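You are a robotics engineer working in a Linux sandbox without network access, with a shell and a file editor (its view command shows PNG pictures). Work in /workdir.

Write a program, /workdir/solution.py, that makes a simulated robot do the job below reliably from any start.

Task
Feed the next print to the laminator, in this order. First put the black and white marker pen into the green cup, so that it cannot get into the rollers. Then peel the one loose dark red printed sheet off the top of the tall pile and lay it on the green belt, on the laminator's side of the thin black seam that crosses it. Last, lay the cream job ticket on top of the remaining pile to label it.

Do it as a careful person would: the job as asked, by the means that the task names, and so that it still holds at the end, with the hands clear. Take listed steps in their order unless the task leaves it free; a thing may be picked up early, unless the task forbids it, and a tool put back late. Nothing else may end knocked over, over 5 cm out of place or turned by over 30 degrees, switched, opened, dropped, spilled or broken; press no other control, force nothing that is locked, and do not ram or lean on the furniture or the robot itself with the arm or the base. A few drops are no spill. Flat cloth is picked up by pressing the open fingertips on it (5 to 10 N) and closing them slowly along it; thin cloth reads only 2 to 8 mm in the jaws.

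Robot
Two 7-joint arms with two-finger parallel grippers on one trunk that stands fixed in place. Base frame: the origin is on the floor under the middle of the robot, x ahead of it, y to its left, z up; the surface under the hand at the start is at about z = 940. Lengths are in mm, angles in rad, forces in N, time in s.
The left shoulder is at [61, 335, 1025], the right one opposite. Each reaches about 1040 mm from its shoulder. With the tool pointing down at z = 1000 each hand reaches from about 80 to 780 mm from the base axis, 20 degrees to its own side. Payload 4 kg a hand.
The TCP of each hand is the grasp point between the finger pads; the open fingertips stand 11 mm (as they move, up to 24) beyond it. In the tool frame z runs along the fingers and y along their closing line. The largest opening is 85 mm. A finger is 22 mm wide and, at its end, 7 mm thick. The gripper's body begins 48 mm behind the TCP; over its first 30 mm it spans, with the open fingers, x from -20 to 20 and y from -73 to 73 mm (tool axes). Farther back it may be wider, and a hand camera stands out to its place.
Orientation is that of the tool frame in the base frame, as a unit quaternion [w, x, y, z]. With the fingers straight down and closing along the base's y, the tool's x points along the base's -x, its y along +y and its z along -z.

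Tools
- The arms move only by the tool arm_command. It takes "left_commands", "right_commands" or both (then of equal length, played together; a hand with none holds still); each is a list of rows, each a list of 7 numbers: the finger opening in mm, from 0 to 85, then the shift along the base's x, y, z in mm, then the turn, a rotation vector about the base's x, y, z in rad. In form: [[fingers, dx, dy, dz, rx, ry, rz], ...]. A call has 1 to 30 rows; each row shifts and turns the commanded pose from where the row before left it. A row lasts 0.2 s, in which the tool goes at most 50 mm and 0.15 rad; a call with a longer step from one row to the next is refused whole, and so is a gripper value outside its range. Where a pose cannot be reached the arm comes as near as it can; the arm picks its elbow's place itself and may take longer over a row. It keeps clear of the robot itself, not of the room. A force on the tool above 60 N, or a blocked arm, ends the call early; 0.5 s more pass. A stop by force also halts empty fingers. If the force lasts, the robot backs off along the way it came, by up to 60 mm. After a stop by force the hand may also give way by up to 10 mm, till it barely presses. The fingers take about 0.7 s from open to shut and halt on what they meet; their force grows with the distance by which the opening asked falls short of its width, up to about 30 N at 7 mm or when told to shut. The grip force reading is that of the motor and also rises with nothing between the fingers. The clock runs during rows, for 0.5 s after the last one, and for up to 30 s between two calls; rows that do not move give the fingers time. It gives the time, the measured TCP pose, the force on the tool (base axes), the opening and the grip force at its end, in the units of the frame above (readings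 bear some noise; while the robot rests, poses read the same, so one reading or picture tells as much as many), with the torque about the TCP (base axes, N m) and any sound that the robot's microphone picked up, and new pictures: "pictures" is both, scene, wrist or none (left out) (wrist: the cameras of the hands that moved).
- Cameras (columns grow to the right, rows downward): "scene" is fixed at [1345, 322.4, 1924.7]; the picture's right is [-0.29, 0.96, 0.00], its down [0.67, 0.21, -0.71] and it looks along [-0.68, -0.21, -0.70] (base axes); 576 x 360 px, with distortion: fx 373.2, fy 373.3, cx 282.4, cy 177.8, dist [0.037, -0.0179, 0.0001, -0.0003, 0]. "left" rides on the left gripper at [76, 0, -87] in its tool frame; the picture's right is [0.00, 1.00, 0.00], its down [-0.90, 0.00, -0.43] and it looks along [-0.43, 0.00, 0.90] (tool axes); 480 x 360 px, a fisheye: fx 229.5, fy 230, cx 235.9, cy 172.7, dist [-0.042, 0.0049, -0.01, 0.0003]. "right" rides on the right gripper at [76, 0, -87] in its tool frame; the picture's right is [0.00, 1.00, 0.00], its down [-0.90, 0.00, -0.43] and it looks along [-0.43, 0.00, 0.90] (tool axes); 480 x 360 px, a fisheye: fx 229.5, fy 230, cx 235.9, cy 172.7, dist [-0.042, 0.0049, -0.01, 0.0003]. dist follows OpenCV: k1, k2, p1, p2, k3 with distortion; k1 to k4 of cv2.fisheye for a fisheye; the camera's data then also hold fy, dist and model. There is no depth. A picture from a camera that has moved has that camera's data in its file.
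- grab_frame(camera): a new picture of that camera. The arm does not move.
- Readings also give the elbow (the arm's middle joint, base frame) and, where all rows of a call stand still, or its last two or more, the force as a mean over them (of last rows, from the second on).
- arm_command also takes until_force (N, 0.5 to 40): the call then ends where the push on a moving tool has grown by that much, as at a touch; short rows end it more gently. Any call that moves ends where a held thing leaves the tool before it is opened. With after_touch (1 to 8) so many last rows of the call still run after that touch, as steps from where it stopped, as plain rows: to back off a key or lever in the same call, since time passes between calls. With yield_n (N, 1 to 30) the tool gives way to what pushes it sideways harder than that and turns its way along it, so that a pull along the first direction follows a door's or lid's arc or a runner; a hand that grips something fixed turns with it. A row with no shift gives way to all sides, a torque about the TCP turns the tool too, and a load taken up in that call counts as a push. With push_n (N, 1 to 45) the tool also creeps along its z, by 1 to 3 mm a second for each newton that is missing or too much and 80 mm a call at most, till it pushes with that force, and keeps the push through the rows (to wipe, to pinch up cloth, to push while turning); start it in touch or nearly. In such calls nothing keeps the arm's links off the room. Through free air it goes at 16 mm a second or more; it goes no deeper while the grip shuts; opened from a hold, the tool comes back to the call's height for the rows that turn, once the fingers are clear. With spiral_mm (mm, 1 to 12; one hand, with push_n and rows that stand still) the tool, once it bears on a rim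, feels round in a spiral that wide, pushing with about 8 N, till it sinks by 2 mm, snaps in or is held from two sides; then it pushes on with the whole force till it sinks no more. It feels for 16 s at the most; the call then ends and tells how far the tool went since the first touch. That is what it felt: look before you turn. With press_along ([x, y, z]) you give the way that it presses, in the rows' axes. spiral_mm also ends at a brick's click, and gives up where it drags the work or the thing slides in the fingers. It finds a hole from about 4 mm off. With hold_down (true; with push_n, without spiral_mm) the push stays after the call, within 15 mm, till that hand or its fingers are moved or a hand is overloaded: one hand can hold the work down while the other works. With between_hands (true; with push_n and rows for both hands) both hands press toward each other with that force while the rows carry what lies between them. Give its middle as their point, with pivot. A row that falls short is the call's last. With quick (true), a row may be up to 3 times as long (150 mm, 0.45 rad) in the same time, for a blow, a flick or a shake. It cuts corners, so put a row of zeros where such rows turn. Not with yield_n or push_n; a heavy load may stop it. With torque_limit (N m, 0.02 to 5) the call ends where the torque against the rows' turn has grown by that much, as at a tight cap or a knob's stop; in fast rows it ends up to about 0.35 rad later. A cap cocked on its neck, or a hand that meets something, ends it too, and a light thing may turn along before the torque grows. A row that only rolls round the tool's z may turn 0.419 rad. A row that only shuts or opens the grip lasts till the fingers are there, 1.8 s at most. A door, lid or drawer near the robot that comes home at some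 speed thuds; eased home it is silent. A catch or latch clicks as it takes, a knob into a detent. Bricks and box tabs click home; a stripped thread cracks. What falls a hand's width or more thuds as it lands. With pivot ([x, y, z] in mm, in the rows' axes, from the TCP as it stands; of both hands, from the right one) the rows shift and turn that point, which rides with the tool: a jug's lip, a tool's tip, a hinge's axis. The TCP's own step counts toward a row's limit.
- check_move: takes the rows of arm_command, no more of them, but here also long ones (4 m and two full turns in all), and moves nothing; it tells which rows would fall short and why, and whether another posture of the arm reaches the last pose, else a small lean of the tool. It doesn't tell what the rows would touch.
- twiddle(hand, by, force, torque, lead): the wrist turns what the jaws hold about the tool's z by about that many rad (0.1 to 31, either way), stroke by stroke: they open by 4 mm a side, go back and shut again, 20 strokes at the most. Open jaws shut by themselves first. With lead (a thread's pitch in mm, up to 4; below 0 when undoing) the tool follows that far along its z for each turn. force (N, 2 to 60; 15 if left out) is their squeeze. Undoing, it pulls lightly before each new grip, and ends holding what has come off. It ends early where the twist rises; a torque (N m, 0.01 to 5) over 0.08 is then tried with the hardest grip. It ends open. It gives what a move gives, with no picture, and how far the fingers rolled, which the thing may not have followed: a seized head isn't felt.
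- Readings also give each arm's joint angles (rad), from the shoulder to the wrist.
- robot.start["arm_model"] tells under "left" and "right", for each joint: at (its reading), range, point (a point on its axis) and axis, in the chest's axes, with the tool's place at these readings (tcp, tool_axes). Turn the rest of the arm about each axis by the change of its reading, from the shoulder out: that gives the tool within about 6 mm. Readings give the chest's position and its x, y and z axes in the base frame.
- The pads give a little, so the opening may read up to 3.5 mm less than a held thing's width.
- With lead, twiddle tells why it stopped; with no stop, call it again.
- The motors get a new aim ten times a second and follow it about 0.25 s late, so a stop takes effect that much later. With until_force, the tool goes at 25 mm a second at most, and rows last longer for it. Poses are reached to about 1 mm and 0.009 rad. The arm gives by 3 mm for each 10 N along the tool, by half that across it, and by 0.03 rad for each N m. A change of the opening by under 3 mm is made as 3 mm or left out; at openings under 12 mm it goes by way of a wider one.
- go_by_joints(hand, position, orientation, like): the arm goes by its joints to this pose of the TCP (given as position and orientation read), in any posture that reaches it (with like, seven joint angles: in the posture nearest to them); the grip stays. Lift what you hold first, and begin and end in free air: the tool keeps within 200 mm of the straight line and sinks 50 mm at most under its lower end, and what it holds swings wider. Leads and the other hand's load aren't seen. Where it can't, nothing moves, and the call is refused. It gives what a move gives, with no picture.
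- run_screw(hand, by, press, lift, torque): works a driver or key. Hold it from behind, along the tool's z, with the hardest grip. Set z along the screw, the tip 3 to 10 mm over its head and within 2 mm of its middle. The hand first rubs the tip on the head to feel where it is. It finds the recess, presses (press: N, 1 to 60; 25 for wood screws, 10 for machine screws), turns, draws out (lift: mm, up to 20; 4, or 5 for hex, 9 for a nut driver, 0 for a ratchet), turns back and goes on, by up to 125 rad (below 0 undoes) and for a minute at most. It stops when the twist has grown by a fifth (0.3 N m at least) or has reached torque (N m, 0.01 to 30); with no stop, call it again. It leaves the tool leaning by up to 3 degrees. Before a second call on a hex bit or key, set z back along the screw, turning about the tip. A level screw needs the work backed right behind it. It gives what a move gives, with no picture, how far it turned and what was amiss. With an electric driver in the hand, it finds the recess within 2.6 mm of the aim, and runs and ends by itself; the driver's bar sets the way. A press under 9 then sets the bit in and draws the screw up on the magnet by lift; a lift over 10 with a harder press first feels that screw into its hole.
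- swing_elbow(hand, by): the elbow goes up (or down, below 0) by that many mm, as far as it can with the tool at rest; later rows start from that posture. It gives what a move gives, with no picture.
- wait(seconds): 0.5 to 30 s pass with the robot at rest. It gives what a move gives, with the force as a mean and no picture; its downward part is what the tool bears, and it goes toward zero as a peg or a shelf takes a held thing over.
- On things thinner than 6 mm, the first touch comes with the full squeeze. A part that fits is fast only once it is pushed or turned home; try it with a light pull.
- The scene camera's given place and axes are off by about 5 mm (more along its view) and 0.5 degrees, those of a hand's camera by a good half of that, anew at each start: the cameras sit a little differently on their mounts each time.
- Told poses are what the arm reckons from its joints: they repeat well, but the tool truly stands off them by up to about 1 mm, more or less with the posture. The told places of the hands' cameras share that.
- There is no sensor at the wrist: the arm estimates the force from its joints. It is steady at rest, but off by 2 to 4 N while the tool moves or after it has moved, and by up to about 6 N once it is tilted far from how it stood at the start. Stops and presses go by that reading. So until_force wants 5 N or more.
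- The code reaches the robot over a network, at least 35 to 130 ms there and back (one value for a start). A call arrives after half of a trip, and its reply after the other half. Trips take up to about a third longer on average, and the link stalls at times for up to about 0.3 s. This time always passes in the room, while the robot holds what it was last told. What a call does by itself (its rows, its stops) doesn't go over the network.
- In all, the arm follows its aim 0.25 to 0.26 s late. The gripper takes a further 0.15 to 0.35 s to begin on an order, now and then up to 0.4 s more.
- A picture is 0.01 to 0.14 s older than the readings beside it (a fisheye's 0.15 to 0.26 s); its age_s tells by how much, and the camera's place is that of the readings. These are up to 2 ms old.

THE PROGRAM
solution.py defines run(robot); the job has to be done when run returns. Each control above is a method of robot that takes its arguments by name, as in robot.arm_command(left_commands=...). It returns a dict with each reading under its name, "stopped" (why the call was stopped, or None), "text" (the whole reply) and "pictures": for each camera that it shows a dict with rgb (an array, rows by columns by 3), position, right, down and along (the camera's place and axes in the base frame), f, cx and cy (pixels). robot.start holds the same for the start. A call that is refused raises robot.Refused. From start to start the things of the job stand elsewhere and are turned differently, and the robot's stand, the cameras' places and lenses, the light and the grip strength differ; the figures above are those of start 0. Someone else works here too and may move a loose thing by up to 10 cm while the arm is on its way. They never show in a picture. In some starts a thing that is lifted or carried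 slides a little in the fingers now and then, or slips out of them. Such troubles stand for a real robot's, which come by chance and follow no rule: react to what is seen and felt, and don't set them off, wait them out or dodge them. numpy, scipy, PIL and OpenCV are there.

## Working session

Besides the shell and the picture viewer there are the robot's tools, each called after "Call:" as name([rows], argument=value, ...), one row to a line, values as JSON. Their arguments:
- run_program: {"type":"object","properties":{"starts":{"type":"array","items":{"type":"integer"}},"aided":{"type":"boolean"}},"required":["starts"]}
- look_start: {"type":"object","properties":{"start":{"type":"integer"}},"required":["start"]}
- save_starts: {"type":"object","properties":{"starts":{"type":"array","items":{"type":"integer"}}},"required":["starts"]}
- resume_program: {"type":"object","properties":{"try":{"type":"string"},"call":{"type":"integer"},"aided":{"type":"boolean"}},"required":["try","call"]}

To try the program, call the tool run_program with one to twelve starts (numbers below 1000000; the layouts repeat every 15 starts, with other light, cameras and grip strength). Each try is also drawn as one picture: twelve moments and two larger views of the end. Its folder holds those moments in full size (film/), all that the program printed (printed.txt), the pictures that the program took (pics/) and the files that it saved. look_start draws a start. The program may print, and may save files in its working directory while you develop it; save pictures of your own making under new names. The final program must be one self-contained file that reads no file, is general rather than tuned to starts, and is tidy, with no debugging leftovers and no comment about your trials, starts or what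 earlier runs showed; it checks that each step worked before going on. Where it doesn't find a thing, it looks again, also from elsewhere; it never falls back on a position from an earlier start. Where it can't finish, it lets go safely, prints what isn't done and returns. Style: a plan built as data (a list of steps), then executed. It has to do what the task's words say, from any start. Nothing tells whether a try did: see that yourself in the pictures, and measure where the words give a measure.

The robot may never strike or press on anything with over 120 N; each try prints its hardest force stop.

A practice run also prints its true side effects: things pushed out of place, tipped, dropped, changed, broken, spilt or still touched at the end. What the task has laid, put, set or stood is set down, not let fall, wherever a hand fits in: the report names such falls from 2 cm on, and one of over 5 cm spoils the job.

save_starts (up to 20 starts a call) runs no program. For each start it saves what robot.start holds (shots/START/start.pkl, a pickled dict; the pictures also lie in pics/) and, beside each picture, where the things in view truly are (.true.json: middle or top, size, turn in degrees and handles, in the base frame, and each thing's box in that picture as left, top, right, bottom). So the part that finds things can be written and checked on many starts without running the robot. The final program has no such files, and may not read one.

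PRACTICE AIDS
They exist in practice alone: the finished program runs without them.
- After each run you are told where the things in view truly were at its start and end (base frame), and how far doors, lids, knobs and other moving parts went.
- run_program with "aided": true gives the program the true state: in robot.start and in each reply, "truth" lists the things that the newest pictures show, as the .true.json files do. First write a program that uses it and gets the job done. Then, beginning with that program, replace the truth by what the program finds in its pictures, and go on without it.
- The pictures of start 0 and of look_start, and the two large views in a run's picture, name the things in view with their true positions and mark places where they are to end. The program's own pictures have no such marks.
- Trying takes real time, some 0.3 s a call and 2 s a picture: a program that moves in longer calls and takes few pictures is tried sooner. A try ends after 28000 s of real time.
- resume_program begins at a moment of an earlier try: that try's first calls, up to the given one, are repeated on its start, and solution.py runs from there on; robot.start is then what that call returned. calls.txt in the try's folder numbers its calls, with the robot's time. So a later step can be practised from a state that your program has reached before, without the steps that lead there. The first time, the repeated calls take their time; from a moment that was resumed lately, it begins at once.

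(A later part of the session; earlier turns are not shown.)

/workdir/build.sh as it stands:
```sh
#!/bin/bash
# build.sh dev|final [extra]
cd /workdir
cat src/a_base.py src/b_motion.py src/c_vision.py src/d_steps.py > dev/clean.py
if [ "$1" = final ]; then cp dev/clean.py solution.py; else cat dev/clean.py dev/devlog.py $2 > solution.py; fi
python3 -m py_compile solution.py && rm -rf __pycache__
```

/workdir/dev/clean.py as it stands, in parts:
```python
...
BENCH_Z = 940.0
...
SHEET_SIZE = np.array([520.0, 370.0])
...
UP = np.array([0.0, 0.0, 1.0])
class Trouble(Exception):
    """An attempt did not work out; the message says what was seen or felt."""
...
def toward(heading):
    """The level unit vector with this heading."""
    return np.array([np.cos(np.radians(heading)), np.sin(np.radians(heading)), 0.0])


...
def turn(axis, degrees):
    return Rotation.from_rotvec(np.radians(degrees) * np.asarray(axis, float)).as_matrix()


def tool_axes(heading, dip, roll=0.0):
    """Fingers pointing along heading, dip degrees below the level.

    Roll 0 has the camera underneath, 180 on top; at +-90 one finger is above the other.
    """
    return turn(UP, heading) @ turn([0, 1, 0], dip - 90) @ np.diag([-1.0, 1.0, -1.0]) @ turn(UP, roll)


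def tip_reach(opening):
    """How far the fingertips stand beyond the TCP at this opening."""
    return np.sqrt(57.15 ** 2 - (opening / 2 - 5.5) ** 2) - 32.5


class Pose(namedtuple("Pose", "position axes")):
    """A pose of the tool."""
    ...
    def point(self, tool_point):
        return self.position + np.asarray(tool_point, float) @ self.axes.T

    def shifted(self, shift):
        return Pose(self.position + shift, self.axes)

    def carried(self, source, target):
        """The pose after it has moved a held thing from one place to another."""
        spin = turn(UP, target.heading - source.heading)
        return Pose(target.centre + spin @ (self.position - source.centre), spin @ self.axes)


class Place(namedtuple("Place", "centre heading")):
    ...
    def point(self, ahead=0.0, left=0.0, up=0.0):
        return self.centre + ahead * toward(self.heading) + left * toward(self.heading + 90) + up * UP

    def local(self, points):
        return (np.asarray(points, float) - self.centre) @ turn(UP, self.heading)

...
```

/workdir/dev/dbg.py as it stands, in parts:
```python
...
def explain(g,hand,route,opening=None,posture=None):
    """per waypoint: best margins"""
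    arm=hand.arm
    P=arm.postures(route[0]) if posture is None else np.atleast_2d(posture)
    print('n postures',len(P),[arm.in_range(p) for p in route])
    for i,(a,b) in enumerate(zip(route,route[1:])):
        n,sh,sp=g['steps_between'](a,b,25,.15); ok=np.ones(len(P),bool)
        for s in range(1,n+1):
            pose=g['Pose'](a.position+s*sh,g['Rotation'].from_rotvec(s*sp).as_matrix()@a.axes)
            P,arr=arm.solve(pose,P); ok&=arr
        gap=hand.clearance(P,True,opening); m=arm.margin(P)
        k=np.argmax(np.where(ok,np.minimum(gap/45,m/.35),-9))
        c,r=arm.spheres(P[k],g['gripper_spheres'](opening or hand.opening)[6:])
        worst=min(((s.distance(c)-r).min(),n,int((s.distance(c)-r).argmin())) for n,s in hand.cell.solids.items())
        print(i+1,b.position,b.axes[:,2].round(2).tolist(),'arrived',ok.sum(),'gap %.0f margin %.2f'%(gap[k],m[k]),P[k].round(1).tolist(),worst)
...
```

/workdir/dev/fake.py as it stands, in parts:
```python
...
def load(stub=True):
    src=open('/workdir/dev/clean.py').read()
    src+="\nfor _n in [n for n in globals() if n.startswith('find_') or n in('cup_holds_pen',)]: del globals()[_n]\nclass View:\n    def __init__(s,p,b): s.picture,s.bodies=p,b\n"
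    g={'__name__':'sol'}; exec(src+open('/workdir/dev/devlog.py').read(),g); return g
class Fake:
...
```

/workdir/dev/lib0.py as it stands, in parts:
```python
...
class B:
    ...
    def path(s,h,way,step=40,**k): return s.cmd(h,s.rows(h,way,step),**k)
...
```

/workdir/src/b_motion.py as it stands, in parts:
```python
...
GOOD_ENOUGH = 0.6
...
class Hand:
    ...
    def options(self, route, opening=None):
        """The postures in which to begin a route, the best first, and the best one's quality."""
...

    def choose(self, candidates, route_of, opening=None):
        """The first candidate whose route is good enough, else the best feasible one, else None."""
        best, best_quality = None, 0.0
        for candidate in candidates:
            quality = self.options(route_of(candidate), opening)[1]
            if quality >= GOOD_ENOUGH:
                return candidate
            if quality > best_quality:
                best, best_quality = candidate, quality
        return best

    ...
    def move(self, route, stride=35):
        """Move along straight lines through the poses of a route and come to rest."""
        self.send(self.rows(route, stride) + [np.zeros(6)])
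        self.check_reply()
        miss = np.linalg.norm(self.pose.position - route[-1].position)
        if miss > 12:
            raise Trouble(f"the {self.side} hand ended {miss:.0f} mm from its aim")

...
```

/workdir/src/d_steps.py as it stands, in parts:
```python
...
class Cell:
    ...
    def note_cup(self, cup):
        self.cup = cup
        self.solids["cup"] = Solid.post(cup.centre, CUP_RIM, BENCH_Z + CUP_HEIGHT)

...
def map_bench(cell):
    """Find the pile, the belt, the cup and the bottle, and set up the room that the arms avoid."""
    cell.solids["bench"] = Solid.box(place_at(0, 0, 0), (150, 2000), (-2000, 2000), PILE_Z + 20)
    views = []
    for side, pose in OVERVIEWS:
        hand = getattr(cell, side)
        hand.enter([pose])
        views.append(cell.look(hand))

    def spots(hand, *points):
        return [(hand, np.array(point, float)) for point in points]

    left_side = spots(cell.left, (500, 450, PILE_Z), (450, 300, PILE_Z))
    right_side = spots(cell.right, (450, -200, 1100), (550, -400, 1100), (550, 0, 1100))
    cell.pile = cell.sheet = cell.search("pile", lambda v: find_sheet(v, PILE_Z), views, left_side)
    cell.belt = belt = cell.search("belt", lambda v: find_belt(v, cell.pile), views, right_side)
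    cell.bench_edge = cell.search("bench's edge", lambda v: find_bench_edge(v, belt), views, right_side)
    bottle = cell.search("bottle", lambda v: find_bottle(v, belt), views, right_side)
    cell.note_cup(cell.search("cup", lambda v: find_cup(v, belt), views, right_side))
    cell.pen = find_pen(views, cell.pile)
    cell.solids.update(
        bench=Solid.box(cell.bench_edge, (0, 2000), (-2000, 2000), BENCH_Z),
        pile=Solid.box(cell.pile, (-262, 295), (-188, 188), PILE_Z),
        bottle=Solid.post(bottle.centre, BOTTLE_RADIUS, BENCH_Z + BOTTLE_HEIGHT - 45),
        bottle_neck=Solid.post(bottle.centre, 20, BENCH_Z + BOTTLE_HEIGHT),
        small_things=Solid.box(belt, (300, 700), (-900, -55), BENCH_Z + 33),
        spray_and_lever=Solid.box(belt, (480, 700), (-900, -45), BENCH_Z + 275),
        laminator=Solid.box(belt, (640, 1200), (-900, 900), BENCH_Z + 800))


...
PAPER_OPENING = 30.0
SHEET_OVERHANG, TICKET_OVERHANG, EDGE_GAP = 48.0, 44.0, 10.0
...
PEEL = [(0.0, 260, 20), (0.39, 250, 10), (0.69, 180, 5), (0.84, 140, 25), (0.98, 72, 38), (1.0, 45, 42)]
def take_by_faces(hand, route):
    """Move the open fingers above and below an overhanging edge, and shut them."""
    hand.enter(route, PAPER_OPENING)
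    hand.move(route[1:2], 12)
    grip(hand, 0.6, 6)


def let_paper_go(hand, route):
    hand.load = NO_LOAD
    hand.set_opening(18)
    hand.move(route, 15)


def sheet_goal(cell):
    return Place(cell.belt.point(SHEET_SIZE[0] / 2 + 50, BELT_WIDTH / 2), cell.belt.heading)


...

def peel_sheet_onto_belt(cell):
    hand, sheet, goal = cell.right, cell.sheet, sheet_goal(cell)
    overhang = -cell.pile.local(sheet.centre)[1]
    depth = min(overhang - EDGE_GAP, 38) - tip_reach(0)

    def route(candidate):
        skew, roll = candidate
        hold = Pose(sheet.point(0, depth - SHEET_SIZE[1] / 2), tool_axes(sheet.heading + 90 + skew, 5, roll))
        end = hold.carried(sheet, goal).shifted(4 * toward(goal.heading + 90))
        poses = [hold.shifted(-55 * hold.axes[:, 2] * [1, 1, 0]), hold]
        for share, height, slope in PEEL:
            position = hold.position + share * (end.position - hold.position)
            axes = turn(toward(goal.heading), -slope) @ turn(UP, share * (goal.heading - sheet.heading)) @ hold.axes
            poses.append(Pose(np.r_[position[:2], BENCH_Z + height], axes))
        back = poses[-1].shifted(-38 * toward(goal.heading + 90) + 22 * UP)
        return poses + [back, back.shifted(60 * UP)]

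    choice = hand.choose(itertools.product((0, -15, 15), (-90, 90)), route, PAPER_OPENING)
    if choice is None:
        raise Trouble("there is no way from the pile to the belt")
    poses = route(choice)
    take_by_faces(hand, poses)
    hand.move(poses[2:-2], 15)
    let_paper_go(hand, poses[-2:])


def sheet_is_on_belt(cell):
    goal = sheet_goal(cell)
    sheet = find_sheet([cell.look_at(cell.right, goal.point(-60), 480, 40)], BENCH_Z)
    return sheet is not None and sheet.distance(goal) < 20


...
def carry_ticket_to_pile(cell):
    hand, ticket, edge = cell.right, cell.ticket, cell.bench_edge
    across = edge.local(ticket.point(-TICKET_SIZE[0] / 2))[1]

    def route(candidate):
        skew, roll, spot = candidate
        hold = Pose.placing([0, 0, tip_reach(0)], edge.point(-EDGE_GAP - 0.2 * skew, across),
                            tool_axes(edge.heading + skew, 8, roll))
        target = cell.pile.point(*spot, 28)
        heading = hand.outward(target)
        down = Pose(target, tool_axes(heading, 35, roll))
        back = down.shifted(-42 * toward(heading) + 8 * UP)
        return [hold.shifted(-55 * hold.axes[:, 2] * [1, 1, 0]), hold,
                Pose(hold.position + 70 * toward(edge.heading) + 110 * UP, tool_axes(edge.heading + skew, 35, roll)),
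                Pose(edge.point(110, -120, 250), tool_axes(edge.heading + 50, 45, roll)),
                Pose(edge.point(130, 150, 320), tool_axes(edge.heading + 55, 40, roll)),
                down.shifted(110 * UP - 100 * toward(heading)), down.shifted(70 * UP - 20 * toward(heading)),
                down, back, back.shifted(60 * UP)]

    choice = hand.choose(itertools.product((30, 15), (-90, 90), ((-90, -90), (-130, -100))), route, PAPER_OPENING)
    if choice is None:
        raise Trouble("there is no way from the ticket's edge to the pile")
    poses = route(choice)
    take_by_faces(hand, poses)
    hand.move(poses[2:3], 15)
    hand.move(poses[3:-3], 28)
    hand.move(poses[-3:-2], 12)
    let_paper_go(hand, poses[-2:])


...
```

```bash
cd /workdir && sed -i "s/^    for i,(a,b) in enumerate(zip(route,route\[1:\])):/    if not len(P): return\n&/" dev/dbg.py && OMP_NUM_THREADS=1 python3 dev/dbg.py 9 | cut -c1-220 | sed -n '/^peel_sheet/,$p'
```

```text
peel_sheet_onto_belt
(0, -90)
n postures 145 [np.True_, np.True_, np.True_, np.True_, np.True_, np.True_, np.True_, np.True_, np.True_, np.False_]
1 [ 620.   178.7 1160. ] [0.03, 1.0, -0.09] arrived 132 gap 65 margin 1.15 [-0.0, 1.0, -0.9, 1.2, -1.0, 0.7, 0.3] (np.float64(65.30540532445195), 'pile', 16)
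2 [ 620.   178.7 1200. ] [0.03, 0.91, -0.42] arrived 83 gap 82 margin 0.78 [0.5, 0.7, 0.2, 0.9, -1.3, 1.3, -0.1] (np.float64(81.78091510146223), 'pile', 16)
3 [ 673.8   47.2 1190. ] [0.02, 0.97, -0.26] arrived 96 gap 97 margin 0.68 [0.1, 0.8, -0.1, 0.9, -1.3, 1.4, 0.1] (np.float64(96.5359192787617), 'bottle_neck', 8)
4 [ 715.2  -53.9 1120. ] [0.01, 0.98, -0.17] arrived 130 gap 18 margin 0.14 [0.2, 1.1, 0.8, 0.9, -2.0, 1.9, 0.2] (np.float64(18.303625160002625), 'cup', 12)
5 [ 735.9 -104.5 1080. ] [0.0, 0.87, -0.5] arrived 110 gap 17 margin 0.15 [0.2, 1.1, 1.0, 0.6, -1.9, 1.9, 0.1] (np.float64(16.98907538422759), 'bottle_neck', 7)
6 [ 755.2 -151.7 1012. ] [0.0, 0.73, -0.68] arrived 104 gap -4 margin 0.12 [0.1, 1.2, 1.4, 0.4, -2.1, 1.9, 0.0] (np.float64(-3.636208566467154), 'bottle_neck', 7)
7 [ 758.  -158.5  985. ] [0.0, 0.68, -0.73] arrived 104 gap 3 margin 0.13 [0.1, 1.3, 1.4, 0.4, -2.1, 1.9, 0.0] (np.float64(3.4612201695919325), 'cup', 13)
8 [ 758.  -196.5 1007. ] [0.0, 0.68, -0.73] arrived 96 gap -33 margin 0.12 [-0.0, 1.2, 1.4, 0.2, -2.1, 1.9, -0.0] (np.float64(-32.64133951673455), 'bottle_neck', 6)
9 [ 758.  -196.5 1067. ] [0.0, 0.68, -0.73] arrived 0 gap 45 margin 0.00 [-3.1, -1.2, -1.8, 0.0, -2.2, 2.0, -0.2] (np.float64(45.20083510131734), 'bottle_neck', 6)
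(0, 90)
n postures 150 [np.True_, np.True_, np.True_, np.True_, np.True_, np.True_, np.True_, np.True_, np.True_, np.False_]
1 [ 620.   178.7 1160. ] [0.03, 1.0, -0.09] arrived 143 gap 65 margin 1.00 [-0.0, 0.9, -0.8, 1.2, 2.1, -0.8, 0.3] (np.float64(65.305405324452), 'pile', 16)
2 [ 620.   178.7 1200. ] [0.03, 0.91, -0.42] arrived 79 gap 82 margin 0.70 [0.6, 0.8, 0.5, 0.9, 1.7, -1.3, -0.1] (np.float64(81.78091510146263), 'pile', 16)
3 [ 673.8   47.2 1190. ] [0.02, 0.97, -0.26] arrived 94 gap 82 margin 0.82 [-0.1, 0.8, -0.5, 0.9, 2.2, -1.2, 0.0] (np.float64(82.49274998294342), 'bottle_neck', 8)
4 [ 715.2  -53.9 1120. ] [0.01, 0.98, -0.17] arrived 130 gap 18 margin 0.14 [0.2, 1.1, 0.8, 0.9, 1.1, -1.9, 0.2] (np.float64(18.460912626192084), 'cup', 12)
5 [ 735.9 -104.5 1080. ] [0.0, 0.87, -0.5] arrived 110 gap 17 margin 0.15 [0.2, 1.1, 1.0, 0.6, 1.2, -1.9, 0.1] (np.float64(17.18501520924994), 'bottle_neck', 7)
6 [ 755.2 -151.7 1012. ] [0.0, 0.73, -0.68] arrived 94 gap -4 margin 0.08 [0.1, 1.3, 1.6, 0.4, 0.8, -2.0, -0.0] (np.float64(-4.260730030328055), 'cup', 18)
7 [ 758.  -158.5  985. ] [0.0, 0.68, -0.73] arrived 94 gap -18 margin 0.19 [0.1, 1.2, 1.1, 0.4, 1.4, -1.9, 0.1] (np.float64(-18.176537052678825), 'cup', 19)
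8 [ 758.  -196.5 1007. ] [0.0, 0.68, -0.73] arrived 94 gap -32 margin 0.12 [-0.0, 1.3, 1.4, 0.2, 1.0, -1.9, -0.0] (np.float64(-32.42649512098049), 'bottle_neck', 6)
9 [ 758.  -196.5 1067. ] [0.0, 0.68, -0.73] arrived 0 gap -39 margin 0.00 [3.0, -1.2, 3.0, 0.0, -0.7, 1.9, -3.1] (np.float64(-38.89454707062484), 'bottle_neck', 6)
lay the printed sheet on the belt: there is no way from the pile to the belt
Not done: lay the printed sheet on the belt; lay the job ticket on the pile
wall 2 cpu 3
```

```bash
cd /workdir && python3 - <<'EOF'
s=open('src/d_steps.py').read()
a=s.index('def peel_sheet_onto_belt'); b=s.index('def sheet_is_on_belt')
s=s[:a]+'''def peel_sheet_onto_belt(cell):
    hand, sheet = cell.right, cell.sheet
    overhang = -cell.pile.local(sheet.centre)[1]
    depth = min(overhang - EDGE_GAP, 38) - tip_reach(0)

    def route(candidate):
        steep, along, skew, roll = candidate
        goal = sheet_goal(cell)
        hold = Pose(sheet.point(along, depth - SHEET_SIZE[1] / 2), tool_axes(sheet.heading + 90 + skew, 5, roll))
        end = hold.carried(sheet, goal).shifted(4 * steep * toward(goal.heading + 90))
        poses = [hold.shifted(-55 * hold.axes[:, 2] * [1, 1, 0]), hold]
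        for share, height, slope in PEEL:
            position = hold.position + share * (end.position - hold.position)
            slope *= 1 + (steep - 1) * share
            axes = turn(toward(goal.heading), -slope) @ turn(UP, share * (goal.heading - sheet.heading)) @ hold.axes
            poses.append(Pose(np.r_[position[:2], BENCH_Z + height], axes))
        back = poses[-1].shifted(-42 * poses[-1].axes[:, 2])
        return poses + [back, back.shifted(30 * UP + 15 * toward(goal.heading + 120))]

    candidates = itertools.product((1.0, 1.3), (0, 50, -50, -100), (-15, 0, -30), (-90, 90))
    choice = hand.choose(candidates, route, PAPER_OPENING, 0.15)
    if choice is None:
        raise Trouble("there is no way from the pile to the belt")
    poses = route(choice)
    take_by_faces(hand, poses)
    hand.move(poses[2:-2], 15)
    let_paper_go(hand, poses[-2:])


'''+s[b:]
s=s.replace("((-90, -90), (-130, -100))), route, PAPER_OPENING)","((-90, -90), (-130, -100))), route, 18)")
open('src/d_steps.py','w').write(s)
s=open('src/b_motion.py').read()
s=s.replace("def choose(self, candidates, route_of, opening=None):","def choose(self, candidates, route_of, opening=None, enough=GOOD_ENOUGH):").replace("if quality >= GOOD_ENOUGH:\n                return candidate","if quality >= enough:\n                return candidate")
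open('src/b_motion.py','w').write(s)
EOF
./build.sh dev
cat > dev/sh.py <<'EOF'
import sys; sys.path.insert(0,'dev')
from fake import *
import time
g=load(); st=int(sys.argv[1]); rng=np.random.default_rng(st)
f=Fake(g,st); cell=g['Cell'](f)
with contextlib.redirect_stdout(io.StringIO()):
    g['_note'](f.start); g['raise_hands'](cell); g['map_bench'](cell); g['slide_sheet_over_edge'](cell)
class Got(Exception): pass
ch=g['Hand'].choose
def choose(self,c,route_of,opening=None,enough=.6):
    r=ch(self,c,route_of,opening,enough); raise Got(r,round(self.options(route_of(r),opening)[1],2) if r else None)
g['Hand'].choose=choose
for x,y in [(465,-203),(622,-366),(599,-245),(583,-220),(618,-231),(554,-197),(600,-180),(650,-185),(670,-230),(680,-300),(690,-180)]:
    cell.note_cup(g['Place'](cell.belt.point(x-398,y+139),0)); t=time.time()
    try: g['peel_sheet_onto_belt'](cell)
    except Got as e: print(st,x,y,e.args,'%.0fs'%(time.time()-t),flush=True)
EOF
export OMP_NUM_THREADS=1; (python3 dev/sh.py 0 > /tmp/a.txt &  python3 dev/sh.py 9 > /tmp/b.txt; wait); cat /tmp/a.txt /tmp/b.txt
```

```text
0 465 -203 ((1.0, 0, -15, -90), np.float64(0.17)) 0s
0 622 -366 ((1.0, 0, -15, -90), np.float64(0.17)) 0s
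0 599 -245 ((1.0, 0, 0, -90), np.float64(0.19)) 0s
0 583 -220 ((1.0, 0, 0, -90), np.float64(0.19)) 0s
0 618 -231 ((1.3, 0, 0, -90), np.float64(0.26)) 3s
0 554 -197 ((1.0, 0, -15, -90), np.float64(0.17)) 0s
0 600 -180 ((1.0, 0, 0, -90), np.float64(0.19)) 0s
0 650 -185 ((1.3, -100, -30, 90), np.float64(0.2)) 5s
0 670 -230 ((1.3, -100, -30, -90), np.float64(0.21)) 6s
0 680 -300 ((1.3, 0, -15, -90), np.float64(0.24)) 4s
0 690 -180 ((1.3, -100, -30, 90), np.float64(0.52)) 6s
9 465 -203 ((1.0, 0, -15, -90), np.float64(0.19)) 0s
9 622 -366 ((1.0, 0, -15, -90), np.float64(0.19)) 0s
9 599 -245 ((1.3, 50, -15, -90), np.float64(0.55)) 3s
9 583 -220 ((1.3, 50, -15, -90), np.float64(0.63)) 3s
9 618 -231 ((1.3, 50, -15, -90), np.float64(0.37)) 3s
9 554 -197 ((1.0, 0, -15, -90), np.float64(0.19)) 0s
9 600 -180 ((1.3, 50, -15, -90), np.float64(0.42)) 3s
9 650 -185 ((1.3, -100, -30, 90), np.float64(0.2)) 6s
9 670 -230 ((1.3, -100, -30, -90), np.float64(0.2)) 6s
9 680 -300 ((1.3, 0, -15, -90), np.float64(0.26)) 3s
9 690 -180 ((1.3, -100, -30, 90), np.float64(0.53)) 6s
```

```bash
cd /workdir && sed -i 's/Solid.post(cup.centre, CUP_RIM, /Solid.post(cup.centre, CUP_RIM + 4, /; s/Solid.post(bottle.centre, BOTTLE_RADIUS, /Solid.post(bottle.centre, BOTTLE_RADIUS + 6, /; s/Solid.post(bottle.centre, 20, /Solid.post(bottle.centre, 26, /' src/d_steps.py && ./build.sh dev && OMP_NUM_THREADS=1 python3 dev/fake.py 9 12
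```

```text
start 9  t=127 minclr=18 joints=15 lay the printed sheet on the belt: the check afterwards failed | Not done: lay the printed sheet on the belt; lay the job ticket on the pile | wall 7 cpu 7
start 12  t=150 minclr=12 joints=16 wall 7 cpu 14
```

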